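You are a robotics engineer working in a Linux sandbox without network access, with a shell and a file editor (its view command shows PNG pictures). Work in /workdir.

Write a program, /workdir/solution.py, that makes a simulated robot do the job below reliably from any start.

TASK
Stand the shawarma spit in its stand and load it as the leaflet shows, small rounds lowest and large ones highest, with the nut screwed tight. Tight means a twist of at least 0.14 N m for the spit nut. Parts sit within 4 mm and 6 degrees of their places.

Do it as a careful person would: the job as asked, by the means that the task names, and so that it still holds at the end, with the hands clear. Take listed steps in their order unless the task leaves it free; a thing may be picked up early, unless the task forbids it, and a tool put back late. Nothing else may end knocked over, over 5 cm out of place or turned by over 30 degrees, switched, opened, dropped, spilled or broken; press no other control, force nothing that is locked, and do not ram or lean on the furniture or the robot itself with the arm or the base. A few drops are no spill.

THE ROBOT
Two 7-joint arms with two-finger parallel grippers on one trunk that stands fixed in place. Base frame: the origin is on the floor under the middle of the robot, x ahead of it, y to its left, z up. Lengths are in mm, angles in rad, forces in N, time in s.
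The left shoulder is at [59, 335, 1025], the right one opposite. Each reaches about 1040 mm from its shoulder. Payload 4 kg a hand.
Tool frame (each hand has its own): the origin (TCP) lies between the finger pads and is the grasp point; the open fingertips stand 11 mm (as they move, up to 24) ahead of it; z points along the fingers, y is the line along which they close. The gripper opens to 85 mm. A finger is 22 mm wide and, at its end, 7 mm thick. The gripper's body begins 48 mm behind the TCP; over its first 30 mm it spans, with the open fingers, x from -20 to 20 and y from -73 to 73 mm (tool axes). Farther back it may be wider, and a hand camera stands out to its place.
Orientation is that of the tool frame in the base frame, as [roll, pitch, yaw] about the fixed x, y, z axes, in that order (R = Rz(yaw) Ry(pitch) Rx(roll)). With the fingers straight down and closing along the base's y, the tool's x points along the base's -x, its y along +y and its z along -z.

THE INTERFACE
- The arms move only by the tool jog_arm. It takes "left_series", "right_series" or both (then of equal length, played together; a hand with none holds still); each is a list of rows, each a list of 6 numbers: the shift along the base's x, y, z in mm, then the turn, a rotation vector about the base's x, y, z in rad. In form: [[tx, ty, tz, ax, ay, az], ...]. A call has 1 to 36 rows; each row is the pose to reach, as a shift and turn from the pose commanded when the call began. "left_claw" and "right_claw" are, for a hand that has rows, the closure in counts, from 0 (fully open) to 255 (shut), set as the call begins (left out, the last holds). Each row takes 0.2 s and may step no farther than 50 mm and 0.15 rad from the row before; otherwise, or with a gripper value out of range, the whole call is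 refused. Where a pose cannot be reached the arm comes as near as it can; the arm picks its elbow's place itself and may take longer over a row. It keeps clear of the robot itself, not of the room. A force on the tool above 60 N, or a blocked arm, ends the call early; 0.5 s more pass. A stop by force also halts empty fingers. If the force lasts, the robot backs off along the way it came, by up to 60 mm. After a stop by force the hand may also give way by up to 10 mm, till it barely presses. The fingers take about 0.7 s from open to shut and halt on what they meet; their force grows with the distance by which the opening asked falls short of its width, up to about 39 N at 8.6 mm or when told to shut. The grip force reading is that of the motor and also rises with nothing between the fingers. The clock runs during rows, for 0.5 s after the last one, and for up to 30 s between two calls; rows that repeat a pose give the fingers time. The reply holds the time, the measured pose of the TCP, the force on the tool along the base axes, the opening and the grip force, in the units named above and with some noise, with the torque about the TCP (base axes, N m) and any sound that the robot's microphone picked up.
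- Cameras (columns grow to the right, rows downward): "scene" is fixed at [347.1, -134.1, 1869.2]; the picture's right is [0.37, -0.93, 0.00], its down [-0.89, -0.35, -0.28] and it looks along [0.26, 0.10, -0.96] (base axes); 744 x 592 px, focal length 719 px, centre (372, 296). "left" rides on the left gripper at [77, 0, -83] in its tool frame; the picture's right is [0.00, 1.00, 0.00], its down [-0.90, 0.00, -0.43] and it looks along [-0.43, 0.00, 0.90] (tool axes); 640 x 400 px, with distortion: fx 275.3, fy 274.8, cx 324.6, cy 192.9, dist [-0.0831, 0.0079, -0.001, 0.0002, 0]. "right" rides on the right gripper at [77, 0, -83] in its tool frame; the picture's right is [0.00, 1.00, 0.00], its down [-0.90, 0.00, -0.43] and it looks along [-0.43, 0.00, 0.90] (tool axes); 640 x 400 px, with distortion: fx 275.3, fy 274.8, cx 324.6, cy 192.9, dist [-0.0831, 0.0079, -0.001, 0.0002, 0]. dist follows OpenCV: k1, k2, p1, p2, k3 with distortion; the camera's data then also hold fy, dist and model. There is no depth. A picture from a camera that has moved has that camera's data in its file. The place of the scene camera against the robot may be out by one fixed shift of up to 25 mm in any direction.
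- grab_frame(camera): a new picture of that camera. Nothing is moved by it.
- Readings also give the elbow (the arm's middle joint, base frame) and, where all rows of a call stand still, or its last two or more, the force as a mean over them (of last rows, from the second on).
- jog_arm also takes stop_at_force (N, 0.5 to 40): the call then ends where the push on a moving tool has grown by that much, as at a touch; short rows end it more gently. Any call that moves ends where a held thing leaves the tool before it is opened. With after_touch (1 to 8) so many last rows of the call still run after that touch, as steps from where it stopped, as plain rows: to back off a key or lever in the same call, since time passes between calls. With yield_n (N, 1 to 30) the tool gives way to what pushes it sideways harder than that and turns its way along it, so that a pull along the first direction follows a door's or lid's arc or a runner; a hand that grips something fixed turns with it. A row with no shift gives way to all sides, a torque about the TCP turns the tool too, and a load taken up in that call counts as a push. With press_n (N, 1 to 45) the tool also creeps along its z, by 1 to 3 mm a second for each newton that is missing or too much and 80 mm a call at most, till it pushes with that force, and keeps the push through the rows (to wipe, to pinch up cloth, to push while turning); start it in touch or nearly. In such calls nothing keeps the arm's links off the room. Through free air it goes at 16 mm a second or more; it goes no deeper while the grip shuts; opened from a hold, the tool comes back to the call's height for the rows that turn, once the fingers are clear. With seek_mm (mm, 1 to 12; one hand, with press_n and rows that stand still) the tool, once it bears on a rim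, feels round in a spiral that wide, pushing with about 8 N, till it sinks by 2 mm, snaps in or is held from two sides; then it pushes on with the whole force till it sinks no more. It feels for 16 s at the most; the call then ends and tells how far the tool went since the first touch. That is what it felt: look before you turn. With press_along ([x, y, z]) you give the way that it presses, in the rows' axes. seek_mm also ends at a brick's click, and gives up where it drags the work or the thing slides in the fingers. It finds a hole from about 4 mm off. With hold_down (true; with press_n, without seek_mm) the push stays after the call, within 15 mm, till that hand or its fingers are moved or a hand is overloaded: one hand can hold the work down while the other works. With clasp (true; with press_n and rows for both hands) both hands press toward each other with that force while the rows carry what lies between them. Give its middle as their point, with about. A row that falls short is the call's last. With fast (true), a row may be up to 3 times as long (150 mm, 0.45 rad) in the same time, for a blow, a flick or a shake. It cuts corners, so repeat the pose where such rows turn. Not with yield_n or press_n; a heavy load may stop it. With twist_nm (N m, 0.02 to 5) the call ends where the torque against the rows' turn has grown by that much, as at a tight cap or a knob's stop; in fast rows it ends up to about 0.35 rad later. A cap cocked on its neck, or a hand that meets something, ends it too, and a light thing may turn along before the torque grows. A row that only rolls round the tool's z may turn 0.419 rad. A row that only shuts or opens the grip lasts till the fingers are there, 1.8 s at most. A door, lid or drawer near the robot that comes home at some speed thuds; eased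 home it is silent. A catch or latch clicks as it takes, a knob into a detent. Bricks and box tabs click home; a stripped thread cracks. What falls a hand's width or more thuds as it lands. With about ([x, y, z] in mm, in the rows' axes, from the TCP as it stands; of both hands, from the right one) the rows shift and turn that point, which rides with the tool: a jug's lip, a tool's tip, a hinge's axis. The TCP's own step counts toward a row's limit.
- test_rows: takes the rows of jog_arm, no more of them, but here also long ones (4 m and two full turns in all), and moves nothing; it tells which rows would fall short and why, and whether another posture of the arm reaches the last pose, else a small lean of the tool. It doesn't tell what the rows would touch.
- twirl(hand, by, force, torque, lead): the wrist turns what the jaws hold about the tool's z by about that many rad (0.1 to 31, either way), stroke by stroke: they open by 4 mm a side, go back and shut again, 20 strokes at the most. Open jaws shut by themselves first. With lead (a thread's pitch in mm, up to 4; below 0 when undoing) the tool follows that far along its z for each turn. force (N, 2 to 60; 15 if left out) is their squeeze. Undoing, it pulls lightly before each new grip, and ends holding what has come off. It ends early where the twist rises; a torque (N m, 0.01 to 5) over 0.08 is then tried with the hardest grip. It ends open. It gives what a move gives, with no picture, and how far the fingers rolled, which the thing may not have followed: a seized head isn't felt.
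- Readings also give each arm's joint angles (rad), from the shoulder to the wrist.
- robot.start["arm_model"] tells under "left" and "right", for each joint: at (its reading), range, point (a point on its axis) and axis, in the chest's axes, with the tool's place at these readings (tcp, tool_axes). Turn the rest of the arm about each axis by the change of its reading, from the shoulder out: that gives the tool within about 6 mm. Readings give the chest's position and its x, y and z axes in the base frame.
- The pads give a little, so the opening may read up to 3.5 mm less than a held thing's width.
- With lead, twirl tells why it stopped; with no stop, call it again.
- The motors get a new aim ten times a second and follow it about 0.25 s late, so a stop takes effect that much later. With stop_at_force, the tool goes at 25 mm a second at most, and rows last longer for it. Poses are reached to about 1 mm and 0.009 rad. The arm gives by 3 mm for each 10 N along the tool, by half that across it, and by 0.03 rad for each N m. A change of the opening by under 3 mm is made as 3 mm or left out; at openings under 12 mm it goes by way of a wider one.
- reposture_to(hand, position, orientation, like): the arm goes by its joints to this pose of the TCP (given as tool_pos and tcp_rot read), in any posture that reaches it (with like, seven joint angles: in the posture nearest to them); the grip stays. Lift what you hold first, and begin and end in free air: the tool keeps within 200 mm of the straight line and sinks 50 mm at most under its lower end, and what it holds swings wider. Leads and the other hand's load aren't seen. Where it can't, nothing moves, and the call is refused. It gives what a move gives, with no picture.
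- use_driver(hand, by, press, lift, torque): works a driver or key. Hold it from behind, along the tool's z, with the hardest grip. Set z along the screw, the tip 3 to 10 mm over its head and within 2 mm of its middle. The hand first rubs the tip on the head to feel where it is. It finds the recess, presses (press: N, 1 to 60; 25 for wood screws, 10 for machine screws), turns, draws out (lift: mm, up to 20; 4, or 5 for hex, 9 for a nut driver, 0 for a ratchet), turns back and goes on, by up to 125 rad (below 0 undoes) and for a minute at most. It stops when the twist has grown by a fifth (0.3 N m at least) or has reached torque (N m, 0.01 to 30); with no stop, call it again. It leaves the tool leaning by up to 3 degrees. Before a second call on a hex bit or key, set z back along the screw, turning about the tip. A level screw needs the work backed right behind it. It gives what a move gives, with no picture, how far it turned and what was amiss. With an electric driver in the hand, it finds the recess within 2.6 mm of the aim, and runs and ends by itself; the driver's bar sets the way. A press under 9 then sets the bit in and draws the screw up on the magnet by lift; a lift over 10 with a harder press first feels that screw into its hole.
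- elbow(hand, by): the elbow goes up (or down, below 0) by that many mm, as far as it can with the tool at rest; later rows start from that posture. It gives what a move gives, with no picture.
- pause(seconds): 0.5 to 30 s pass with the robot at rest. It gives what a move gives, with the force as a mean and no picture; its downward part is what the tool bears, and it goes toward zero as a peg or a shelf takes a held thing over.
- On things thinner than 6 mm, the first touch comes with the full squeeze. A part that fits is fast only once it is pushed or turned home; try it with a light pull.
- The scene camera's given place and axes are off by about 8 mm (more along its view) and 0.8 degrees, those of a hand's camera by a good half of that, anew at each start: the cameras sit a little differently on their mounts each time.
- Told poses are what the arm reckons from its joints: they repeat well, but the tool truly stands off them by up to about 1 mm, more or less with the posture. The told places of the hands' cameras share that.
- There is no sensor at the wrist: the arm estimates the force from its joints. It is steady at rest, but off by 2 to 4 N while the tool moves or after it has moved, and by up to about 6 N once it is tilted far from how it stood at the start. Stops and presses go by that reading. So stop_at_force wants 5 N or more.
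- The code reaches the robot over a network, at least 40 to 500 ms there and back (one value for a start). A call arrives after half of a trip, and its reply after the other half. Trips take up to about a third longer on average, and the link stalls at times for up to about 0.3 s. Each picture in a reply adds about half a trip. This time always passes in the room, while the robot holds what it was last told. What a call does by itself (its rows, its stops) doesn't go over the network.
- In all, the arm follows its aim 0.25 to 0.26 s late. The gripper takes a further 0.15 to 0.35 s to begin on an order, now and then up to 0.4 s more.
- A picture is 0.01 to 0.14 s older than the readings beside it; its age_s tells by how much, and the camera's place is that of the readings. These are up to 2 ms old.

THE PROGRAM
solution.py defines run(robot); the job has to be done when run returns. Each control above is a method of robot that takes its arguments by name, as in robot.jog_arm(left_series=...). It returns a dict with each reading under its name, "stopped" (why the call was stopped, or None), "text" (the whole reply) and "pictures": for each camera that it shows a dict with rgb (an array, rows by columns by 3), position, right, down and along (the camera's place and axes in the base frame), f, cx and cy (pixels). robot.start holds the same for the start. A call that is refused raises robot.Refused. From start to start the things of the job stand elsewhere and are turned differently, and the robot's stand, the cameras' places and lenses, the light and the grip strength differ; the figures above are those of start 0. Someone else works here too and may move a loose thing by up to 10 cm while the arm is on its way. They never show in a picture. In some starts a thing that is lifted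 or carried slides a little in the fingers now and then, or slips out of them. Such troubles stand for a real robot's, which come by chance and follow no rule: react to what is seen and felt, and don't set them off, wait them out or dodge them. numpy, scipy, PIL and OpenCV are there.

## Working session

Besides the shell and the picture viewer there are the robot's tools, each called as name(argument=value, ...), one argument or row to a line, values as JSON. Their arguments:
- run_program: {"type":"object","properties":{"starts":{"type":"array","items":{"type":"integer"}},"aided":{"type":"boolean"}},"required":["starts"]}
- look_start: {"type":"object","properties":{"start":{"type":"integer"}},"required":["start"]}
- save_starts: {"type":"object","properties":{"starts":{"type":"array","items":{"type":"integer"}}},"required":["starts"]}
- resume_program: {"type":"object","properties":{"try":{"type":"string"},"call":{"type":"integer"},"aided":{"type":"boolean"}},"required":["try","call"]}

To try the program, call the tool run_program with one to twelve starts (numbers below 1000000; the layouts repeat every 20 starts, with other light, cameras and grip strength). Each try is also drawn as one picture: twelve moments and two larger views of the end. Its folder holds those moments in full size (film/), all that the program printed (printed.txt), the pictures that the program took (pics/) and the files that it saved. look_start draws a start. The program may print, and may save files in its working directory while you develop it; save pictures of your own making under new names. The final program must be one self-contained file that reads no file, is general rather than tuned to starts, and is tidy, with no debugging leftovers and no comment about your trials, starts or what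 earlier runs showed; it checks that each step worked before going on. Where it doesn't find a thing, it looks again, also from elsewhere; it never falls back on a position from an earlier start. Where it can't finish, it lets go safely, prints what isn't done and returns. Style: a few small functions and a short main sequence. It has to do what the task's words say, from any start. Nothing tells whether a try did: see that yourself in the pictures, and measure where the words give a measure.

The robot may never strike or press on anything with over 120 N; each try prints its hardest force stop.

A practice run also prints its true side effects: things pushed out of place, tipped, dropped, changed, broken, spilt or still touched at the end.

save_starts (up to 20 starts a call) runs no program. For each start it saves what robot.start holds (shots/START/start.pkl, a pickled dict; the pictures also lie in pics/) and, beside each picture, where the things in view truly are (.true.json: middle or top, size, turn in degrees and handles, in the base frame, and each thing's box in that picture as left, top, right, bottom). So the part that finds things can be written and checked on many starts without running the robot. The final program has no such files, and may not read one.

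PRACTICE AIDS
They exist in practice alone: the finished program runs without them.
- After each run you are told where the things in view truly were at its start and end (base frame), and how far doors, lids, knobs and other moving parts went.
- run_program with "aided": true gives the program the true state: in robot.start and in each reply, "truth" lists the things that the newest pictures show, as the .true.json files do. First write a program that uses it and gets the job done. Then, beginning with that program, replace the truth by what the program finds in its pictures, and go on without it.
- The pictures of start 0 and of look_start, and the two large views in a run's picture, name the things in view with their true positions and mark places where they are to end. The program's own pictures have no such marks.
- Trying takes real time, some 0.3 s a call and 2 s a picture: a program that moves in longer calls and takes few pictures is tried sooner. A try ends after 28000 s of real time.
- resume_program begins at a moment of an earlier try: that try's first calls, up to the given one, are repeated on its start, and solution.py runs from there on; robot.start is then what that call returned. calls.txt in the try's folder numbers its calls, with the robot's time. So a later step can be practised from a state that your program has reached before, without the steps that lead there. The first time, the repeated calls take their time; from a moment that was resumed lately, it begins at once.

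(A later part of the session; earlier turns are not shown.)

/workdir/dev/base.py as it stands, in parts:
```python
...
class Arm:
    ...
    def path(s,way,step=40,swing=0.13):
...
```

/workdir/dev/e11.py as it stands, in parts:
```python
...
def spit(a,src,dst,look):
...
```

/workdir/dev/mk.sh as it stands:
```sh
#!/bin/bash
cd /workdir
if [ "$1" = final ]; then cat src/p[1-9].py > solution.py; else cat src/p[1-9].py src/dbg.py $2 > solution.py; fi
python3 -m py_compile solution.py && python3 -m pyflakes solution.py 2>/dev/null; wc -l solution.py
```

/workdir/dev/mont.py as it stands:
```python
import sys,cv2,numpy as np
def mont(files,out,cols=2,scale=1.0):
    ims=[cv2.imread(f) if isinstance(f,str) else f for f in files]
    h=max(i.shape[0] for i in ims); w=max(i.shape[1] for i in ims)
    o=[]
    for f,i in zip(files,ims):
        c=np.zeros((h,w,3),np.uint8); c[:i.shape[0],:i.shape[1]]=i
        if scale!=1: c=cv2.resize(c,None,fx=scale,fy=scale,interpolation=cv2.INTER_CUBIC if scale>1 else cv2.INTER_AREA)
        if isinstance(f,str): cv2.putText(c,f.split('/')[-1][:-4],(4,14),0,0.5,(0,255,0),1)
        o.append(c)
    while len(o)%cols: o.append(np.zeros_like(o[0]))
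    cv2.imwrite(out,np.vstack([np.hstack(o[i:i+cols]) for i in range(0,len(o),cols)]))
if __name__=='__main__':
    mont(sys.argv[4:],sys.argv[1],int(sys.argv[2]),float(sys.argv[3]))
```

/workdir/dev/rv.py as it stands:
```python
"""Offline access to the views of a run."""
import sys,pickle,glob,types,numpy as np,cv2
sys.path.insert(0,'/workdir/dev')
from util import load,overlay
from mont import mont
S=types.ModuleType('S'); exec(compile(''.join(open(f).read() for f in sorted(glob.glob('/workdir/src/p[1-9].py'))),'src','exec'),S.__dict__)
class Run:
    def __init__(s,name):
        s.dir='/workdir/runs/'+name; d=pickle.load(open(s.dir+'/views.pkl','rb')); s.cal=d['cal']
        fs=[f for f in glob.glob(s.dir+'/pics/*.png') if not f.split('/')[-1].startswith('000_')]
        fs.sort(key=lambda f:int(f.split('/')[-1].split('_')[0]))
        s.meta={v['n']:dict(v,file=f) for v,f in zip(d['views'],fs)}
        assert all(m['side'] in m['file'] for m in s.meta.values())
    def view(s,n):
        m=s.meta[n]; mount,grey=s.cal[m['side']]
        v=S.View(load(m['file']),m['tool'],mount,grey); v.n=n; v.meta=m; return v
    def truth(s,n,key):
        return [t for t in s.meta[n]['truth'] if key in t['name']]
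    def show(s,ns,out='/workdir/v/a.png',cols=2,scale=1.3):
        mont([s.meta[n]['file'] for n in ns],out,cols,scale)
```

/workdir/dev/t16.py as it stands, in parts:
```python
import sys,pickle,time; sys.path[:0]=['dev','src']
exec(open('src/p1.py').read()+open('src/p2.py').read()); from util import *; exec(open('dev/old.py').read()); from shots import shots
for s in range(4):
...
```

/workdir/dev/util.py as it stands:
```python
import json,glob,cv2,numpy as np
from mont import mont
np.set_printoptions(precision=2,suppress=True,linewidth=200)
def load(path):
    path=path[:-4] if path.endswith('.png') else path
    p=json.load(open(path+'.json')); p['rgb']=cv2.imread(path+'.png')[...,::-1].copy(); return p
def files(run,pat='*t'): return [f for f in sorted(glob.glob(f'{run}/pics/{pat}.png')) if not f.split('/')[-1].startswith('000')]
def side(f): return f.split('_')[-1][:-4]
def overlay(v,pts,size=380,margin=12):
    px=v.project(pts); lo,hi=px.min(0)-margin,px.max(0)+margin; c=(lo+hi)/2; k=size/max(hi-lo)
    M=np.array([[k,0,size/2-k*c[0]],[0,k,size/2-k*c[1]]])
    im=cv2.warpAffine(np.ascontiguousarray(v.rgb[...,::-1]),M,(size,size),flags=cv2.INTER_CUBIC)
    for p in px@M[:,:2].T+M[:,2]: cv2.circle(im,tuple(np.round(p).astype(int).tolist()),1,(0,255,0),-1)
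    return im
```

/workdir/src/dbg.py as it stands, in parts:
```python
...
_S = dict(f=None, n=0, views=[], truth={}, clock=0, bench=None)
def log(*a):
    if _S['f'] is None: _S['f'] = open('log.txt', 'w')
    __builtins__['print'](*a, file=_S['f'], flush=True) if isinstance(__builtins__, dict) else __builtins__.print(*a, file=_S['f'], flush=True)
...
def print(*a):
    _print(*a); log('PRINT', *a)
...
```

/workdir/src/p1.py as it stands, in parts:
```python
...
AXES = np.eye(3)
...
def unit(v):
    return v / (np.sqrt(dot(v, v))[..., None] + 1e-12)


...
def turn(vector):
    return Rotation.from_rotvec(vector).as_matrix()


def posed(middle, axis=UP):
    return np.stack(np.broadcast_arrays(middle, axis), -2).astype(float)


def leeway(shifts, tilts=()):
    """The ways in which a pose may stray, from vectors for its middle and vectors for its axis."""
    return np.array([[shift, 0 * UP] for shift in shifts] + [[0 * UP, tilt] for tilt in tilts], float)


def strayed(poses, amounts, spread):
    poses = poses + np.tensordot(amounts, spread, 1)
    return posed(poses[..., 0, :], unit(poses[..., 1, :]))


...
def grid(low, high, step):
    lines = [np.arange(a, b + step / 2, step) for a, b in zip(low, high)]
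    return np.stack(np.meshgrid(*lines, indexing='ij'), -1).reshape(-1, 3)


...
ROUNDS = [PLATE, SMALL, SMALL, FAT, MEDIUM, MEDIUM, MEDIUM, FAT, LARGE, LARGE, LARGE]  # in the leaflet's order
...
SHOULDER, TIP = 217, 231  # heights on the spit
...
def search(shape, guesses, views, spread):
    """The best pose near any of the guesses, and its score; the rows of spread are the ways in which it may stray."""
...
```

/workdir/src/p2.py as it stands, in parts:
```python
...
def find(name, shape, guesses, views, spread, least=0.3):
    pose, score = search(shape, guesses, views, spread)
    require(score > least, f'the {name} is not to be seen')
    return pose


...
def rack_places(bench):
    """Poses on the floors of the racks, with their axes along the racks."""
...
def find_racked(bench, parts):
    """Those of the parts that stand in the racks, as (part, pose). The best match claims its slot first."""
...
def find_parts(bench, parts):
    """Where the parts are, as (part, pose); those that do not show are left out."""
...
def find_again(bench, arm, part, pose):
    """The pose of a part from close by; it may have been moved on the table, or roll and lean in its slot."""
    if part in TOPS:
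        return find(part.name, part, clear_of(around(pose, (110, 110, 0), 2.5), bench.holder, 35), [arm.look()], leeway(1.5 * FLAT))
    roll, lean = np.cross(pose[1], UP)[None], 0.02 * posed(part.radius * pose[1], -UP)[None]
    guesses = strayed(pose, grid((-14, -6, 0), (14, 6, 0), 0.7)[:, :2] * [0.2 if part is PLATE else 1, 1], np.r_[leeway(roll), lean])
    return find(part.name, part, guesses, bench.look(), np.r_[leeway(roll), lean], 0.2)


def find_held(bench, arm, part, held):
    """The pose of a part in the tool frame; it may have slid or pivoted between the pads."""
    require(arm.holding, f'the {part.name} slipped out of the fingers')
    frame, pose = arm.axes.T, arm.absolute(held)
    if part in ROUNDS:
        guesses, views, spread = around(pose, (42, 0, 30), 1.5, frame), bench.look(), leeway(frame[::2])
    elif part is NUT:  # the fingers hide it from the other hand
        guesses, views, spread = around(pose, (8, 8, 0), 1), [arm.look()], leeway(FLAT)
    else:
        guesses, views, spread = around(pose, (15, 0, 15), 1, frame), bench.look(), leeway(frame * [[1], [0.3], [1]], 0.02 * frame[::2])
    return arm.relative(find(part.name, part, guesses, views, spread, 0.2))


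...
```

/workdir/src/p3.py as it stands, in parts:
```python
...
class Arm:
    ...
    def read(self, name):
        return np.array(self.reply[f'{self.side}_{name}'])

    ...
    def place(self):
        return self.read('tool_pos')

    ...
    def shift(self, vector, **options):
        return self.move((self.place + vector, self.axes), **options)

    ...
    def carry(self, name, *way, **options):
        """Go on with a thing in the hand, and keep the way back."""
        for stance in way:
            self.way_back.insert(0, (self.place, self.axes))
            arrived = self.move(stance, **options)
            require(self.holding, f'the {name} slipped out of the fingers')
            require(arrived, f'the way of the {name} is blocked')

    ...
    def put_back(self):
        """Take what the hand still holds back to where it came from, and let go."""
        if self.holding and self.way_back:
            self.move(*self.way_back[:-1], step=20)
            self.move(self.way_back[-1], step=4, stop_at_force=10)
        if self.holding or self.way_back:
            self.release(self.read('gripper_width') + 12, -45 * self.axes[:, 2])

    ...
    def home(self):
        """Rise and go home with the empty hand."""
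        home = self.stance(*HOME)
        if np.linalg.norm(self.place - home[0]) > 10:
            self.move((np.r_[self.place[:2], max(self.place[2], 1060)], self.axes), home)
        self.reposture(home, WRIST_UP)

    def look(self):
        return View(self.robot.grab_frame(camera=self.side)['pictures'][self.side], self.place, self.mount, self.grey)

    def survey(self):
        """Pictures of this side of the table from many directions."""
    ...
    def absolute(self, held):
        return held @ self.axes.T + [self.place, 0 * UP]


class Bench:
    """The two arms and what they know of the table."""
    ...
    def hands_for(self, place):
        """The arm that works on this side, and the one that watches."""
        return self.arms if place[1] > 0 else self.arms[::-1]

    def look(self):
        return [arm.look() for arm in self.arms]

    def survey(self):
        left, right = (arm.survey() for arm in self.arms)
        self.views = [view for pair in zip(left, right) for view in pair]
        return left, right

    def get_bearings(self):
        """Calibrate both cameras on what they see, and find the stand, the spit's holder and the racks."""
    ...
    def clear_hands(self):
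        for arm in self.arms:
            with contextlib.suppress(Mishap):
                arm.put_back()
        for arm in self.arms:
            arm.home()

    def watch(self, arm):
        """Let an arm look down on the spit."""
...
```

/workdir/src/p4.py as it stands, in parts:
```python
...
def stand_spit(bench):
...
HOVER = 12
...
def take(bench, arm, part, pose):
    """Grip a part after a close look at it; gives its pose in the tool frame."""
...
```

run_program(
  starts=[11,12,13,14,15,16,17,18],
  aided=true,
)

```text
start 11: the program ran to its end; ended at 289 s after 140 calls; force stops 0; side effects: none; picture: runs/027_start11/film.png
truly, at the start (base frame, mm): shawarma spit middle [625.0, 170.0, 877.0], turned -90.0 degrees; foot plate middle [760.0, -194.0, 787.0], turned 90.0 degrees; small chicken round middle [760.0, 286.0, 789.0], turned 90.0 degrees; small chicken round middle [760.0, -286.0, 789.0], turned 90.0 degrees; fat round middle [760.0, 194.0, 794.0], turned 90.0 degrees; medium chicken round middle [760.0, 240.0, 799.0], turned 180.0 degrees; medium chicken round middle [760.0, -148.0, 799.0], turned 180.0 degrees; medium chicken round middle [760.0, -378.0, 799.0], turned 180.0 degrees; fat round middle [760.0, -332.0, 794.0], turned 90.0 degrees; large chicken round middle [760.0, 332.0, 809.0], turned 90.0 degrees; large chicken round middle [760.0, 148.0, 809.0], turned 90.0 degrees; large chicken round middle [760.0, -240.0, 809.0], turned 90.0 degrees; onion half middle [508.0, -50.0, 750.0], turned -83.0 degrees; cored tomato middle [540.0, -136.0, 757.0], turned -94.0 degrees; top collar middle [559.0, -275.0, 746.0], turned -109.0 degrees; spit nut middle [535.0, 287.0, 747.0], turned -91.0 degrees
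truly, at the end (base frame, mm): shawarma spit middle [690.0, 0.0, 877.0], turned -91.0 degrees; foot plate middle [760.0, -194.0, 787.0], turned 90.0 degrees; small chicken round middle [760.0, 286.0, 789.0], turned 90.0 degrees; small chicken round middle [760.0, -286.0, 789.0], turned 90.0 degrees; fat round middle [760.0, 194.0, 794.0], turned 90.0 degrees; medium chicken round middle [760.0, 240.0, 799.0], turned 180.0 degrees; medium chicken round middle [766.0, -148.0, 800.0], turned 180.0 degrees; medium chicken round middle [756.0, -378.0, 800.0], turned -180.0 degrees; fat round middle [760.0, -332.0, 794.0], turned 90.0 degrees; large chicken round middle [766.0, 332.0, 810.0], turned 180.0 degrees; large chicken round middle [748.0, 148.0, 810.0], turned 180.0 degrees; large chicken round middle [760.0, -240.0, 809.0], turned 90.0 degrees; onion half middle [508.0, -50.0, 750.0], turned -83.0 degrees; cored tomato middle [540.0, -136.0, 757.0], turned -94.0 degrees; top collar middle [559.0, -275.0, 746.0], turned -109.0 degrees; spit nut middle [535.0, 287.0, 747.0], turned -91.0 degrees

start 12: the program ran to its end; ended at 255 s after 139 calls; force stops 0; side effects: spit medium on the floor; picture: runs/027_start12/film.png
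truly, at the start (base frame, mm): shawarma spit middle [625.0, 170.0, 877.0], turned -90.0 degrees; foot plate middle [760.0, -194.0, 787.0], turned 90.0 degrees; small chicken round middle [760.0, 286.0, 789.0], turned 90.0 degrees; small chicken round middle [760.0, -286.0, 789.0], turned 90.0 degrees; fat round middle [760.0, 194.0, 794.0], turned 90.0 degrees; medium chicken round middle [760.0, 240.0, 799.0], turned 180.0 degrees; medium chicken round middle [760.0, -148.0, 799.0], turned 180.0 degrees; medium chicken round middle [760.0, -378.0, 799.0], turned 180.0 degrees; fat round middle [760.0, -332.0, 794.0], turned 90.0 degrees; large chicken round middle [760.0, 332.0, 809.0], turned 90.0 degrees; large chicken round middle [760.0, 148.0, 809.0], turned 90.0 degrees; large chicken round middle [760.0, -240.0, 809.0], turned 90.0 degrees; onion half middle [625.0, -141.0, 750.0], turned -63.0 degrees; cored tomato middle [513.0, -129.0, 757.0], turned -101.0 degrees; top collar middle [538.0, -360.0, 746.0], turned -128.0 degrees; spit nut middle [488.0, 250.0, 747.0], turned -94.0 degrees
truly, at the end (base frame, mm): shawarma spit middle [690.0, 0.0, 877.0], turned -91.0 degrees; foot plate middle [760.0, -194.0, 787.0], turned 90.0 degrees; small chicken round middle [760.0, 286.0, 789.0], turned 90.0 degrees; small chicken round middle [760.0, -286.0, 789.0], turned 90.0 degrees; fat round middle [760.0, 194.0, 794.0], turned 90.0 degrees; medium chicken round middle [760.0, 240.0, 799.0], turned 180.0 degrees; medium chicken round middle [752.0, -148.0, 800.0], turned -180.0 degrees; fat round middle [760.0, -332.0, 794.0], turned 90.0 degrees; large chicken round middle [763.0, 332.0, 810.0], turned -180.0 degrees; large chicken round middle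 [763.0, 148.0, 810.0], turned -180.0 degrees; large chicken round middle [760.0, -240.0, 809.0], turned 90.0 degrees; onion half middle [625.0, -141.0, 750.0], turned -63.0 degrees; cored tomato middle [513.0, -129.0, 757.0], turned -101.0 degrees; top collar middle [538.0, -360.0, 746.0], turned -128.0 degrees; spit nut middle [488.0, 250.0, 747.0], turned -94.0 degrees

start 13: the program ran to its end; ended at 265 s after 142 calls; force stops 0; side effects: none; picture: runs/027_start13/film.png
truly, at the start (base frame, mm): shawarma spit middle [625.0, 170.0, 877.0], turned -90.0 degrees; foot plate middle [760.0, -194.0, 787.0], turned 90.0 degrees; small chicken round middle [760.0, 286.0, 789.0], turned 90.0 degrees; small chicken round middle [760.0, -286.0, 789.0], turned 90.0 degrees; fat round middle [760.0, 194.0, 794.0], turned 90.0 degrees; medium chicken round middle [760.0, 240.0, 799.0], turned 180.0 degrees; medium chicken round middle [760.0, -148.0, 799.0], turned 180.0 degrees; medium chicken round middle [760.0, -378.0, 799.0], turned 180.0 degrees; fat round middle [760.0, -332.0, 794.0], turned 90.0 degrees; large chicken round middle [760.0, 332.0, 809.0], turned 90.0 degrees; large chicken round middle [760.0, 148.0, 809.0], turned 90.0 degrees; large chicken round middle [760.0, -240.0, 809.0], turned 90.0 degrees; onion half middle [568.0, -37.0, 750.0], turned -103.0 degrees; cored tomato middle [547.0, -147.0, 757.0], turned -112.0 degrees; top collar middle [638.0, -240.0, 746.0], turned -98.0 degrees; spit nut middle [506.0, 241.0, 747.0], turned -55.0 degrees
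truly, at the end (base frame, mm): shawarma spit middle [690.0, 0.0, 877.0], turned -90.0 degrees; foot plate middle [760.0, -194.0, 787.0], turned 90.0 degrees; small chicken round middle [760.0, 286.0, 789.0], turned 90.0 degrees; small chicken round middle [760.0, -286.0, 789.0], turned 90.0 degrees; fat round middle [760.0, 194.0, 794.0], turned 90.0 degrees; medium chicken round middle [760.0, 240.0, 799.0], turned 180.0 degrees; medium chicken round middle [765.0, -144.0, 799.0], turned -167.0 degrees; medium chicken round middle [747.0, -379.0, 800.0], turned 0.0 degrees; fat round middle [760.0, -332.0, 794.0], turned 90.0 degrees; large chicken round middle [766.0, 327.0, 809.0], turned 167.0 degrees; large chicken round middle [749.0, 73.0, 766.0], turned 70.0 degrees; large chicken round middle [760.0, -240.0, 809.0], turned 90.0 degrees; onion half middle [568.0, -37.0, 750.0], turned -103.0 degrees; cored tomato middle [547.0, -147.0, 757.0], turned -112.0 degrees; top collar middle [638.0, -240.0, 746.0], turned -98.0 degrees; spit nut middle [506.0, 241.0, 747.0], turned -55.0 degrees

start 14: the program ran to its end; ended at 245 s after 139 calls; force stops 0; side effects: spit large on the floor; picture: runs/027_start14/film.png
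truly, at the start (base frame, mm): shawarma spit middle [625.0, 170.0, 877.0], turned -90.0 degrees; foot plate middle [760.0, -194.0, 787.0], turned 90.0 degrees; small chicken round middle [760.0, 286.0, 789.0], turned 90.0 degrees; small chicken round middle [760.0, -286.0, 789.0], turned 90.0 degrees; fat round middle [760.0, 194.0, 794.0], turned 90.0 degrees; medium chicken round middle [760.0, 240.0, 799.0], turned -180.0 degrees; medium chicken round middle [760.0, -148.0, 799.0], turned -180.0 degrees; medium chicken round middle [760.0, -378.0, 799.0], turned -180.0 degrees; fat round middle [760.0, -332.0, 794.0], turned 90.0 degrees; large chicken round middle [760.0, 332.0, 809.0], turned 90.0 degrees; large chicken round middle [760.0, 148.0, 809.0], turned 90.0 degrees; large chicken round middle [760.0, -240.0, 809.0], turned 90.0 degrees; onion half middle [566.0, -52.0, 750.0], turned -90.0 degrees; cored tomato middle [503.0, -218.0, 757.0], turned -105.0 degrees; top collar middle [641.0, -207.0, 746.0], turned -83.0 degrees; spit nut middle [549.0, 228.0, 747.0], turned -54.0 degrees
truly, at the end (base frame, mm): shawarma spit middle [690.0, 0.0, 877.0], turned -90.0 degrees; foot plate middle [760.0, -194.0, 787.0], turned 90.0 degrees; small chicken round middle [760.0, 286.0, 789.0], turned 90.0 degrees; small chicken round middle [760.0, -286.0, 789.0], turned 90.0 degrees; fat round middle [760.0, 194.0, 794.0], turned 90.0 degrees; medium chicken round middle [760.0, 240.0, 799.0], turned -180.0 degrees; medium chicken round middle [777.0, -148.0, 800.0], turned -179.0 degrees; medium chicken round middle [768.0, -378.0, 799.0], turned 179.0 degrees; fat round middle [760.0, -332.0, 794.0], turned 90.0 degrees; large chicken round middle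 [762.0, 148.0, 810.0], turned -180.0 degrees; large chicken round middle [760.0, -240.0, 809.0], turned 90.0 degrees; onion half middle [566.0, -52.0, 750.0], turned -90.0 degrees; cored tomato middle [503.0, -218.0, 757.0], turned -105.0 degrees; top collar middle [641.0, -207.0, 746.0], turned -83.0 degrees; spit nut middle [549.0, 228.0, 747.0], turned -54.0 degrees

start 15: the program ran to its end; ended at 267 s after 141 calls; force stops 0; side effects: none; picture: runs/027_start15/film.png
truly, at the start (base frame, mm): shawarma spit middle [625.0, 170.0, 877.0], turned -90.0 degrees; foot plate middle [760.0, -194.0, 787.0], turned 90.0 degrees; small chicken round middle [760.0, 286.0, 789.0], turned 90.0 degrees; small chicken round middle [760.0, -286.0, 789.0], turned 90.0 degrees; fat round middle [760.0, 194.0, 794.0], turned 90.0 degrees; medium chicken round middle [760.0, 240.0, 799.0], turned 180.0 degrees; medium chicken round middle [760.0, -148.0, 799.0], turned 180.0 degrees; medium chicken round middle [760.0, -378.0, 799.0], turned 180.0 degrees; fat round middle [760.0, -332.0, 794.0], turned 90.0 degrees; large chicken round middle [760.0, 332.0, 809.0], turned 90.0 degrees; large chicken round middle [760.0, 148.0, 809.0], turned 90.0 degrees; large chicken round middle [760.0, -240.0, 809.0], turned 90.0 degrees; onion half middle [613.0, -159.0, 750.0], turned -53.0 degrees; cored tomato middle [487.0, -117.0, 757.0], turned -90.0 degrees; top collar middle [527.0, -244.0, 746.0], turned -88.0 degrees; spit nut middle [508.0, 262.0, 747.0], turned -79.0 degrees
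truly, at the end (base frame, mm): shawarma spit middle [690.0, 0.0, 877.0], turned -90.0 degrees; foot plate middle [760.0, -194.0, 787.0], turned 90.0 degrees; small chicken round middle [760.0, 286.0, 789.0], turned 90.0 degrees; small chicken round middle [760.0, -286.0, 789.0], turned 90.0 degrees; fat round middle [760.0, 194.0, 794.0], turned 90.0 degrees; medium chicken round middle [760.0, 240.0, 799.0], turned 180.0 degrees; medium chicken round middle [767.0, -149.0, 800.0], turned -180.0 degrees; medium chicken round middle [856.0, -532.0, 747.0], turned -163.0 degrees; fat round middle [760.0, -332.0, 794.0], turned 90.0 degrees; large chicken round middle [769.0, 331.0, 809.0], turned 180.0 degrees; large chicken round middle [754.0, 148.0, 810.0], turned -180.0 degrees; large chicken round middle [760.0, -240.0, 809.0], turned 90.0 degrees; onion half middle [613.0, -159.0, 750.0], turned -53.0 degrees; cored tomato middle [487.0, -117.0, 757.0], turned -90.0 degrees; top collar middle [527.0, -244.0, 746.0], turned -88.0 degrees; spit nut middle [508.0, 262.0, 747.0], turned -79.0 degrees

start 16: the program ran to its end; ended at 261 s after 141 calls; force stops 0; side effects: none; picture: runs/027_start16/film.png
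truly, at the start (base frame, mm): shawarma spit middle [625.0, 170.0, 877.0], turned -90.0 degrees; foot plate middle [760.0, -194.0, 787.0], turned 90.0 degrees; small chicken round middle [760.0, 286.0, 789.0], turned 90.0 degrees; small chicken round middle [760.0, -286.0, 789.0], turned 90.0 degrees; fat round middle [760.0, 194.0, 794.0], turned 90.0 degrees; medium chicken round middle [760.0, 240.0, 799.0], turned 180.0 degrees; medium chicken round middle [760.0, -148.0, 799.0], turned 180.0 degrees; medium chicken round middle [760.0, -378.0, 799.0], turned 180.0 degrees; fat round middle [760.0, -332.0, 794.0], turned 90.0 degrees; large chicken round middle [760.0, 332.0, 809.0], turned 90.0 degrees; large chicken round middle [760.0, 148.0, 809.0], turned 90.0 degrees; large chicken round middle [760.0, -240.0, 809.0], turned 90.0 degrees; onion half middle [639.0, -182.0, 750.0], turned -89.0 degrees; cored tomato middle [538.0, -260.0, 757.0], turned -60.0 degrees; top collar middle [570.0, -354.0, 746.0], turned -89.0 degrees; spit nut middle [544.0, 183.0, 747.0], turned -52.0 degrees
truly, at the end (base frame, mm): shawarma spit middle [690.0, 0.0, 877.0], turned -91.0 degrees; foot plate middle [760.0, -194.0, 787.0], turned 90.0 degrees; small chicken round middle [760.0, 286.0, 789.0], turned 90.0 degrees; small chicken round middle [760.0, -286.0, 789.0], turned 90.0 degrees; fat round middle [760.0, 194.0, 794.0], turned 90.0 degrees; medium chicken round middle [760.0, 240.0, 799.0], turned 180.0 degrees; medium chicken round middle [777.0, -148.0, 800.0], turned -180.0 degrees; medium chicken round middle [776.0, -378.0, 800.0], turned -180.0 degrees; fat round middle [760.0, -332.0, 794.0], turned 90.0 degrees; large chicken round middle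 [765.0, 327.0, 809.0], turned 167.0 degrees; large chicken round middle [769.0, 148.0, 809.0], turned -180.0 degrees; large chicken round middle [760.0, -240.0, 809.0], turned 90.0 degrees; onion half middle [639.0, -182.0, 750.0], turned -89.0 degrees; cored tomato middle [538.0, -260.0, 757.0], turned -60.0 degrees; top collar middle [570.0, -354.0, 746.0], turned -89.0 degrees; spit nut middle [544.0, 183.0, 747.0], turned -52.0 degrees

start 17: the program ran to its end; ended at 267 s after 143 calls; force stops 0; side effects: none; picture: runs/027_start17/film.png
truly, at the start (base frame, mm): shawarma spit middle [625.0, 170.0, 877.0], turned -90.0 degrees; foot plate middle [760.0, -194.0, 787.0], turned 90.0 degrees; small chicken round middle [760.0, 286.0, 789.0], turned 90.0 degrees; small chicken round middle [760.0, -286.0, 789.0], turned 90.0 degrees; fat round middle [760.0, 194.0, 794.0], turned 90.0 degrees; medium chicken round middle [760.0, 240.0, 799.0], turned -180.0 degrees; medium chicken round middle [760.0, -148.0, 799.0], turned -180.0 degrees; medium chicken round middle [760.0, -378.0, 799.0], turned -180.0 degrees; fat round middle [760.0, -332.0, 794.0], turned 90.0 degrees; large chicken round middle [760.0, 332.0, 809.0], turned 90.0 degrees; large chicken round middle [760.0, 148.0, 809.0], turned 90.0 degrees; large chicken round middle [760.0, -240.0, 809.0], turned 90.0 degrees; onion half middle [503.0, -32.0, 750.0], turned -62.0 degrees; cored tomato middle [620.0, -240.0, 757.0], turned -93.0 degrees; top collar middle [513.0, -246.0, 746.0], turned -105.0 degrees; spit nut middle [498.0, 254.0, 747.0], turned -55.0 degrees
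truly, at the end (base frame, mm): shawarma spit middle [690.0, 0.0, 877.0], turned -89.0 degrees; foot plate middle [760.0, -194.0, 787.0], turned 90.0 degrees; small chicken round middle [760.0, 286.0, 789.0], turned 90.0 degrees; small chicken round middle [760.0, -286.0, 789.0], turned 90.0 degrees; fat round middle [760.0, 194.0, 794.0], turned 90.0 degrees; medium chicken round middle [760.0, 240.0, 799.0], turned -180.0 degrees; medium chicken round middle [765.0, -152.0, 799.0], turned 167.0 degrees; medium chicken round middle [778.0, -377.0, 800.0], turned -180.0 degrees; fat round middle [760.0, -332.0, 794.0], turned 90.0 degrees; large chicken round middle [760.0, 337.0, 809.0], turned -175.0 degrees; large chicken round middle [747.0, 148.0, 810.0], turned -180.0 degrees; large chicken round middle [760.0, -240.0, 809.0], turned 90.0 degrees; onion half middle [503.0, -32.0, 750.0], turned -62.0 degrees; cored tomato middle [620.0, -240.0, 757.0], turned -93.0 degrees; top collar middle [513.0, -246.0, 746.0], turned -105.0 degrees; spit nut middle [498.0, 254.0, 747.0], turned -55.0 degrees

start 18: the program ran to its end; ended at 256 s after 140 calls; force stops 0; side effects: none; picture: runs/027_start18/film.png
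truly, at the start (base frame, mm): shawarma spit middle [625.0, 170.0, 877.0], turned -90.0 degrees; foot plate middle [760.0, -194.0, 787.0], turned 90.0 degrees; small chicken round middle [760.0, 286.0, 789.0], turned 90.0 degrees; small chicken round middle [760.0, -286.0, 789.0], turned 90.0 degrees; fat round middle [760.0, 194.0, 794.0], turned 90.0 degrees; medium chicken round middle [760.0, 240.0, 799.0], turned 180.0 degrees; medium chicken round middle [760.0, -148.0, 799.0], turned 180.0 degrees; medium chicken round middle [760.0, -378.0, 799.0], turned 180.0 degrees; fat round middle [760.0, -332.0, 794.0], turned 90.0 degrees; large chicken round middle [760.0, 332.0, 809.0], turned 90.0 degrees; large chicken round middle [760.0, 148.0, 809.0], turned 90.0 degrees; large chicken round middle [760.0, -240.0, 809.0], turned 90.0 degrees; onion half middle [594.0, -66.0, 750.0], turned -125.0 degrees; cored tomato middle [545.0, -251.0, 757.0], turned -120.0 degrees; top collar middle [617.0, -342.0, 746.0], turned -109.0 degrees; spit nut middle [619.0, 277.0, 747.0], turned -72.0 degrees
truly, at the end (base frame, mm): shawarma spit middle [690.0, 0.0, 877.0], turned -90.0 degrees; foot plate middle [760.0, -194.0, 787.0], turned 90.0 degrees; small chicken round middle [760.0, 286.0, 789.0], turned 90.0 degrees; small chicken round middle [760.0, -286.0, 789.0], turned 90.0 degrees; fat round middle [760.0, 194.0, 794.0], turned 90.0 degrees; medium chicken round middle [760.0, 240.0, 799.0], turned 180.0 degrees; medium chicken round middle [744.0, -148.0, 800.0], turned -1.0 degrees; medium chicken round middle [753.0, -378.0, 800.0], turned -180.0 degrees; fat round middle [760.0, -332.0, 794.0], turned 90.0 degrees; large chicken round middle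 [772.0, 332.0, 810.0], turned -180.0 degrees; large chicken round middle [772.0, 148.0, 810.0], turned -180.0 degrees; large chicken round middle [760.0, -240.0, 809.0], turned 90.0 degrees; onion half middle [594.0, -66.0, 750.0], turned -125.0 degrees; cored tomato middle [545.0, -251.0, 757.0], turned -120.0 degrees; top collar middle [617.0, -342.0, 746.0], turned -109.0 degrees; spit nut middle [619.0, 277.0, 747.0], turned -72.0 degrees
```

```bash
cd /workdir; grep -h "DROP\|PRINT" runs/027_start*/log.txt | sed 's/\.0//g' | cut -c1-200
```

```text
DROP large round [760. 148. 809.] 150 [([748, 148, 810], 90, 180)]
DROP large round [760. 332. 809.] 170 [([766, 332, 810], 90, 180), ([748, 148, 810], 90, 180)]
DROP medium round [ 759. -378.  799.] 167 [([756, -378, 800], 90, -180)]
DROP medium round [ 760. -148.  799.] 104 [([766, -148, 800], 90, 180)]
DROP large round [759. 148. 809.] 150 [([763, 148, 810], 90, -180)]
DROP large round [758. 332. 809.] 170 [([763, 332, 810], 90, -180)]
DROP medium round [ 760. -376.  799.] 167 [([1082, -1020, 7], 180, -136)]
DROP medium round [ 760. -146.  799.] 104 [([752, -148, 800], 90, -180)]
DROP large round [760. 148. 807.] 150 [([749, 73, 766], 167, 70)]
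DROP large round [760. 333. 807.] 170 [([766, 327, 809], 96, 167), ([749, 73, 766], 167, 70)]
DROP medium round [ 759. -379.  797.] 167 [([747, -379, 800], 90, 0)]
DROP medium round [ 760. -148.  797.] 104 [([765, -144, 799], 84, -167), ([747, -379, 800], 90, 0)]
DROP large round [760. 148. 807.] 150 [([762, 148, 810], 90, -180)]
DROP large round [760. 333. 807.] 170 [([572, 448, 59], 63, 22)]
DROP medium round [ 759. -379.  797.] 167 [([768, -378, 799], 90, 179)]
DROP medium round [ 759. -149.  797.] 104 [([777, -148, 800], 90, -179), ([768, -378, 799], 90, 179)]
DROP large round [761. 148. 807.] 150 [([754, 148, 810], 90, -180)]
DROP large round [761. 333. 807.] 170 [([769, 331, 809], 90, 180)]
DROP medium round [ 760. -379.  797.] 167 [([856, -532, 747], 180, -163)]
DROP medium round [ 760. -148.  797.] 104 [([767, -149, 800], 90, -180), ([856, -532, 747], 180, -163)]
DROP large round [761. 148. 807.] 150 [([769, 147, 809], 91, 178)]
DROP large round [761. 333. 807.] 170 [([769, 148, 809], 90, -180)]
DROP medium round [ 760. -381.  797.] 167 [([776, -378, 800], 90, -180)]
DROP medium round [ 760. -149.  797.] 104 [([777, -148, 800], 90, -180), ([776, -378, 800], 90, -180)]
DROP large round [759. 148. 808.] 150 [([747, 148, 810], 90, -180)]
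DROP large round [759. 332. 808.] 170 [([760, 337, 809], 84, -175), ([747, 148, 810], 90, -180)]
DROP medium round [ 760. -378.  798.] 167 [([778, -377, 800], 90, -180)]
DROP medium round [ 760. -147.  798.] 104 [([765, -152, 799], 96, 167), ([778, -377, 800], 90, -180)]
DROP large round [760. 148. 809.] 150 [([772, 148, 810], 90, -180)]
DROP large round [761. 332. 809.] 170 [([772, 332, 810], 90, -180), ([772, 148, 810], 90, -180)]
DROP medium round [ 757. -378.  799.] 167 [([753, -378, 800], 90, -180)]
DROP medium round [ 758. -148.  799.] 104 [([744, -148, 800], 90, -1), ([753, -378, 800], 90, -180)]
```

```bash
cd /workdir && cat > dev/t3.py <<'E'
import sys,re,time; sys.path.insert(0,'dev')
from rv import *
np.set_printoptions(precision=1,suppress=True,linewidth=200)
class B: pass
def bench_of(name):
    R=Run(name); ns=[n for n,m in R.meta.items() if m.get('where','').startswith('survey')]
    b=B(); mk=lambda ns:[R.view(n) for p in zip(ns[:7],ns[7:14]) for n in p]
    b.views=mk(ns[:14]); b.first=b.views
    m=[l for l in open(R.dir+'/log.txt') if 'find_square' in l]
    sq=[np.array(re.search(r'\[(.*?)\]',l)[1].split(),float) for l in m]
    b.socket=S.posed(sq[0]); b.table=sq[0][2]-34; b.holder=S.posed(sq[1])
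    b.racks=np.concatenate(list(S.rack_places(b))); b.views=mk(ns[-14:])
    T={}
    for n in ns[-14:]:
        for t in R.meta[n]['truth']: T[(t['name'],tuple(np.round(np.array(t['centre'])/8)))]=t
    b.truth=list(T.values()); b.R=R
    return b
def axis_of(t):
    return S.turn(np.radians(t['yaw'])*S.UP)@S.turn(np.radians(t['tilt'])*S.AXES[0])@S.UP
if __name__=='__main__':
  for d in sorted(glob.glob('runs/'+sys.argv[1])):
    b=bench_of(d.split('/')[-1]); t0=time.time(); F=S.find_racked(b,S.ROUNDS); print(d,len(F),f'{time.time()-t0:.1f}s'); used=set()
    for part,pose in F:
        t=min(b.truth,key=lambda t:np.linalg.norm(pose[0]-t['centre'])); e=pose[0]-t['centre']; used.add(id(t))
        if np.linalg.norm(e[:2])>3.5 or part.name.split()[0] not in t['name'] or abs(t['tilt']-90)>2: print('  ',part.name,pose[0],pose[1]*57.3,'|',t['name'],t['centre'],t['tilt'],t['yaw'],e)
    for t in b.truth:
        if id(t) not in used and ('round' in t['name'] or 'plate' in t['name']): print('   MISSED',t['name'],t['centre'],t['tilt'],t['yaw'])
E
python3 dev/t3.py '027*'
```

```text
runs/027_start11 11 2.1s
runs/027_start12 10 2.0s
runs/027_start13 10 2.1s
   medium round [ 766.6 -143.1  796.8] [ 0.  57.3  0. ] | medium chicken round [765.0, -144.0, 799.0] 84 -167.0 [ 1.6  0.9 -2.2]
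   large round [766.3 326.6 806.8] [ 0.  57.3  0. ] | large chicken round [766.0, 327.0, 809.0] 96 167.0 [ 0.3 -0.4 -2.2]
   MISSED large chicken round [749.0, 73.0, 766.0] 167 70.0
runs/027_start14 10 2.1s
runs/027_start15 10 2.1s
   MISSED medium chicken round [856.0, -532.0, 747.0] 180 -163.0
runs/027_start16 11 2.5s
   medium round [ 776.7 -381.4  796.8] [ 0.  57.3  0. ] | medium chicken round [776.0, -378.0, 800.0] 90 -180.0 [ 0.7 -3.4 -3.2]
   large round [765.5 327.3 806.8] [ 0.  57.3  0. ] | large chicken round [765.0, 327.0, 809.0] 96 167.0 [ 0.5  0.3 -2.2]
   foot plate [ 760.5 -200.   785.3] [ 0.  57.3  0. ] | foot plate [760.0, -194.0, 787.0] 90 90.0 [ 0.5 -6.  -1.7]
runs/027_start17 11 2.6s
   large round [760.3 339.7 807.7] [ 0.  57.3  0. ] | large chicken round [760.0, 337.0, 809.0] 84 -175.0 [ 0.3  2.7 -1.3]
   medium round [ 766.  -155.   797.7] [-1.2 57.3  0. ] | medium chicken round [765.0, -152.0, 799.0] 96 167.0 [ 1.  -3.  -1.3]
runs/027_start18 11 2.3s
```

```bash
cd /workdir && cat > dev/t4.py <<'E'
import sys,re,time; sys.path.insert(0,'dev')
from rv import *
from t3 import axis_of
np.set_printoptions(precision=1,suppress=True,linewidth=200)
UP=S.UP
def old(part,pose,views):
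    roll, lean = np.cross(pose[1], UP)[None], 0.02 * S.posed(part.radius * pose[1], -UP)[None]
    guesses = S.strayed(pose, S.grid((-14, -6, 0), (14, 6, 0), 0.7)[:, :2] * [0.2 if part is S.PLATE else 1, 1], np.r_[S.leeway(roll), lean])
    return S.search(part, guesses, views, np.r_[S.leeway(roll), lean])
def new(part,pose,views,k=1):
    along=np.cross(pose[1],UP); spread=S.leeway([2*along,1.5*pose[1]],[0.04*UP,0.06*along])
    amounts=np.stack(np.meshgrid(*[np.arange(-n,n+1) for n in (6,5,3,4)]),-1).reshape(-1,4)
    return S.search(part,S.strayed(pose,amounts,spread),views,k*spread)
E={}
rng=np.random.default_rng(1)
for d in sorted(glob.glob('runs/'+sys.argv[1])):
    R=Run(d.split('/')[-1])
    for l in open(d+'/log.txt'):
        m=re.match(r'\s+see find_again:\d+\s+(\w+ round|foot plate) \[(.*?)\].*score \S+ \[(\d+), (\d+)\].*true (\[.*?\]) tilt (\d+)',l)
        if not m: continue
        part=[p for p in S.ROUNDS if p.name==m[1]][0]; c=np.array(eval(m[5])); vs=[R.view(int(m[3])),R.view(int(m[4]))]
        t=min(R.meta[int(m[3])]['truth']+R.meta[int(m[4])]['truth'],key=lambda t:np.linalg.norm(c-t['centre']))
        ax=axis_of(t) if abs(t['tilt']-90)>1 else S.AXES[1]; ax=ax*np.sign(ax[1])
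        g=S.posed(c+rng.normal(size=3)*[2,2,0]+[0,0,float(m[2].split()[2])-c[2]],S.AXES[1])
        for name,f in (('old',old),('new',new),('new.5',lambda *a:new(*a,0.5))):
            t0=time.time(); p,s=f(part,g,vs); a=p[1]*np.sign(p[1,1])
            def gp(c,a):
                ah=S.unit(np.cross(UP,-a)); z=S.unit(ah-0.45*np.cross(-a,ah)); return c-(part.radius-10)*z
            E.setdefault((name,part.name=='foot plate'),[]).append(np.r_[gp(p[0],a)-gp(c,ax),np.degrees(a-ax)[::2],s*100,(time.time()-t0)*10])
for k,v in sorted(E.items()):
    v=np.array(v); print(k,len(v),'mean',v.mean(0),'std',v.std(0),'max',abs(v[:,:5]).max(0),v[:,5].min().round())
E
python3 dev/t4.py '021*'
```

```text
('new', False) 80 mean [-1.  -0.1 -0.7 -0.1 -0.1 64.1  1.9] std [1.6 0.7 0.8 1.7 1.8 7.1 0.1] max [4.7 2.6 1.8 3.6 4.6] 48.0
('new', True) 8 mean [-1.  -0.4 -0.2 -0.4 -0.1 43.3  1.8] std [1.6 0.6 0.8 1.  1.3 3.  0.1] max [3.4 1.2 1.3 2.  2. ] 38.0
('new.5', False) 80 mean [-0.9 -0.1 -0.7 -0.  -0.1 64.2  1.9] std [1.6 0.7 0.8 1.7 1.8 7.1 0.1] max [4.8 2.6 1.8 3.6 4.6] 48.0
('new.5', True) 8 mean [-1.  -0.3 -0.2 -0.4 -0.1 43.4  1.8] std [1.7 0.5 0.8 0.9 1.1 2.9 0. ] max [3.7 0.8 1.3 2.  2. ] 38.0
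('old', False) 80 mean [-1.1  0.2 -0.7  0.  -0.4 58.9  0.7] std [1.7 1.  0.8 0.  1.4 6.9 0. ] max [5.3 3.1 1.8 0.  4.4] 42.0
('old', True) 8 mean [-0.7 -0.1 -0.2  0.   0.7 37.2  0.7] std [2.3 0.4 0.8 0.  1.8 6.9 0. ] max [4.2 0.8 1.3 0.  4.2] 26.0
```

```bash
cd /workdir && python3 - <<'E'
s=open('src/p2.py').read()
old=s[s.index("    roll, lean = np.cross(pose[1], UP)[None]"):s.index("def find_held(bench")]
new='''    along = np.cross(pose[1], UP)
    spread = leeway([2 * along, 1.5 * pose[1]], [0.04 * UP, 0.06 * along])
    guesses = strayed(pose, np.array(list(itertools.product(range(-6, 7), range(-5, 6), range(-3, 4), range(-4, 5)))), spread)
    return find(part.name, part, guesses, bench.look(), spread, 0.2)


'''
s=s.replace(old,new).replace("or roll and lean in its slot","or stand askew in its slot"); open('src/p2.py','w').write(s)
E
grep -h -- "->" runs/013_start9/log.txt | cut -c1-150; grep -h "OUT" runs/013_start3/log.txt | cut -c1-200; grep -h "EVENT\|later" runs/013_start0/log.txt | cut -c1-200; grep -c spit runs/013_start0/log.txt; grep -A12 -m1 PRINT runs/015_start3/log.txt | grep "see" | cut -c1-200; grep PRINT runs/015*/log.txt runs/019*/log.txt | cut -c1-150
```

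```text
40 onion half [584.0, -99.0, 750.0] -> ([589.0, -98.0, 750.0], 0, -58.0)
40 cored tomato [639.0, -241.0, 757.0] -> ([630.0, -216.0, 757.0], 0, -116.0)
40 top collar [630.0, -352.0, 746.0] -> ([636.0, -352.0, 746.0], 0, -105.0)
40 spit nut [556.0, 190.0, 747.0] -> ([563.0, 195.0, 747.0], 0, -117.0)
120 onion half [589.0, -98.0, 750.0] -> ([589.0, -94.0, 750.0], 0, -70.0)
120 cored tomato [630.0, -216.0, 757.0] -> ([629.0, -214.0, 757.0], 0, -120.0)
120 top collar [636.0, -352.0, 746.0] -> ([608.0, -324.0, 746.0], 180, -167.0)
120 spit nut [563.0, 195.0, 747.0] -> ([162.0, -47.0, 55.0], 15, 56.0)
250 onion half [589.0, -94.0, 750.0] -> ([596.0, -98.0, 750.0], 0, -57.0)
250 cored tomato [629.0, -214.0, 757.0] -> ([657.0, -124.0, 757.0], 180, -22.0)
0 36.0 onion half high OUT stopped in row 4 ( [ 592.5 -109.7  949.8] ([591.0, -84.0, 750.0], 0, -64.0)
14 266.9 top collar up OUT stopped in row 4 ( [ 563.3 -341.1  822.4] ([565.0, -347.0, 746.0], 0, -115.0)
28 492.3 cored tomato up OUT stopped in row 4 ( [ 546.  -219.3  828.3] ([553.0, -213.0, 757.0], 0, -91.0)
up EVENT None [  7.1  -3.7 -15.4] ([626.0, 169.0, 877.0], 0, -90.0) 9.5
  later ([626.0, 169.0, 877.0], 0, -90.0) 9.5
go EVENT stopped in row 5 (left hand): the force on the tool passed its limit at 73 N (the readings are from after the stop); the commanded pose is now the measured one [-29.1  13.6 -15.2] ([632.0, 16
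  later ([632.0, 162.0, 877.0], 5, -90.0) 5.3
4
runs/015_start0/log.txt:PRINT the spit nut does not go onto the spit
runs/015_start0/log.txt:PRINT the fingers missed the nut
runs/015_start0/log.txt:PRINT the left hand did not get where it was to go - not done: spit nut
runs/015_start1/log.txt:PRINT the right hand did not get where it was to go
runs/015_start1/log.txt:PRINT the top collar is not to be seen
runs/015_start1/log.txt:PRINT the top collar is not to be seen
runs/015_start1/log.txt:PRINT the top collar is not to be seen
runs/015_start1/log.txt:PRINT the top collar is not to be seen
runs/015_start1/log.txt:PRINT the top collar is not to be seen
runs/015_start1/log.txt:PRINT the top collar is not on the spit - not done: top collar, spit nut
runs/015_start2/log.txt:PRINT the spit nut does not go onto the spit
runs/015_start3/log.txt:PRINT the left hand did not get where it was to go
runs/015_start3/log.txt:PRINT the left hand did not get where it was to go
runs/015_start3/log.txt:PRINT the large round is not to be seen
runs/015_start3/log.txt:PRINT the large round is not to be seen
runs/015_start3/log.txt:PRINT the large round is not to be seen
runs/015_start6/log.txt:PRINT the spit nut does not go onto the spit
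runs/015_start7/log.txt:PRINT the spit nut does not go onto the spit
runs/015_start7/log.txt:PRINT the spit nut is not to be seen
runs/015_start7/log.txt:PRINT the spit nut is not to be seen
runs/015_start7/log.txt:PRINT the spit nut is not to be seen
runs/015_start7/log.txt:PRINT the spit nut is not to be seen
runs/015_start7/log.txt:PRINT the spit nut is not on the spit - not done: spit nut
runs/015_start8/log.txt:PRINT the spit nut does not go onto the spit
runs/015_start8/log.txt:PRINT the spit nut is not to be seen
runs/015_start8/log.txt:PRINT the spit nut is not to be seen
runs/015_start8/log.txt:PRINT the spit nut is not to be seen
runs/015_start9/log.txt:PRINT the top collar does not go onto the spit
runs/015_start9/log.txt:PRINT the left hand did not get where it was to go
runs/015_start9/log.txt:PRINT the left hand did not get where it was to go - not done: top collar, spit nut
runs/019_start0/log.txt:PRINT tomato 47 51.7 13.7
runs/019_start0/log.txt:PRINT onion 47 53.2 19.9
runs/019_start0/log.txt:PRINT fat 9 12.8 17.0
runs/019_start0/log.txt:PRINT medium 7 12.8 21.5
runs/019_start1/log.txt:PRINT tomato 44 49.6 16.5
runs/019_start1/log.txt:PRINT onion 44 51.7 20.7
runs/019_start1/log.txt:PRINT fat 7 12.5 18.1
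runs/019_start1/log.txt:PRINT medium 4 13.2 28.2
runs/019_start2/log.txt:PRINT tomato 48.5 51.6 11.8
runs/019_start2/log.txt:PRINT onion 48.5 51.6 12.5
runs/019_start2/log.txt:PRINT fat 10 12.8 15.1
runs/019_start2/log.txt:PRINT medium 8 12.8 24.3
runs/019_start3/log.txt:PRINT tomato 45.5 50.7 22.3
runs/019_start3/log.txt:PRINT onion 45.5 51.5 20.8
runs/019_start3/log.txt:PRINT fat 8 12.1 19.3
runs/019_start3/log.txt:PRINT medium 6 13.3 25.2
```

```bash
cd /workdir && cat > dev/n10.py <<'E'

def _scene(robot):
    robot.grab_frame(camera='scene'); _S['views'].append(dict(n=_S['n'], side='scene', truth=_S['truth']))
def _run0(robot):
    bench = Bench(robot)
    bench.get_bearings()
    stand_spit(bench)
    bench.found = find_parts(bench, ROUNDS)
    for lap in range(4):
        for part, pose in sorted(bench.found, key=lambda e: e[1][0, 1]):
            arm, watcher = bench.hands_for(pose[0])
            try:
                watcher.home(); bench.watch(watcher) if 0 else None
                held = take(bench, arm, part, pose); p0 = arm.place
                level = bench.spit[0] + (TIP + HOVER + part.height / 2) * UP
                arm.carry(part.name, (arm.place + 50 * UP, arm.axes), step=12)
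                arm.carry(part.name, (arm.place + (level - arm.absolute(held)[0]) * UP, arm.axes), step=35)
                t = min(_S['truth'], key=lambda t: np.linalg.norm(arm.absolute(held)[0] - t['centre']))
                arm.put_back(); arm.shift(90 * UP); log('LIFT ok')
            except Mishap as m:
                h = arm.place[2] - p0[2]
                bench.clear_hands(); bench.survey(); _scene(robot)
                T = [t for t in _S['truth'] if 'round' in t['name'] or 'plate' in t['name']]
                log('DROP', m, pose[0].round(), round(h), [(t['name'][:5], t['centre'], t['tilt'], t['yaw']) for t in T if abs(t['centre'][0] - 760) > 20 or abs(t['tilt'] - 90) > 2 or abs(t['centre'][1] - pose[0, 1]) < 8])
                bench.found = find_parts(bench, ROUNDS)
                break
E
dev/mk.sh dev dev/n10.py
```

```text
984 solution.py
```

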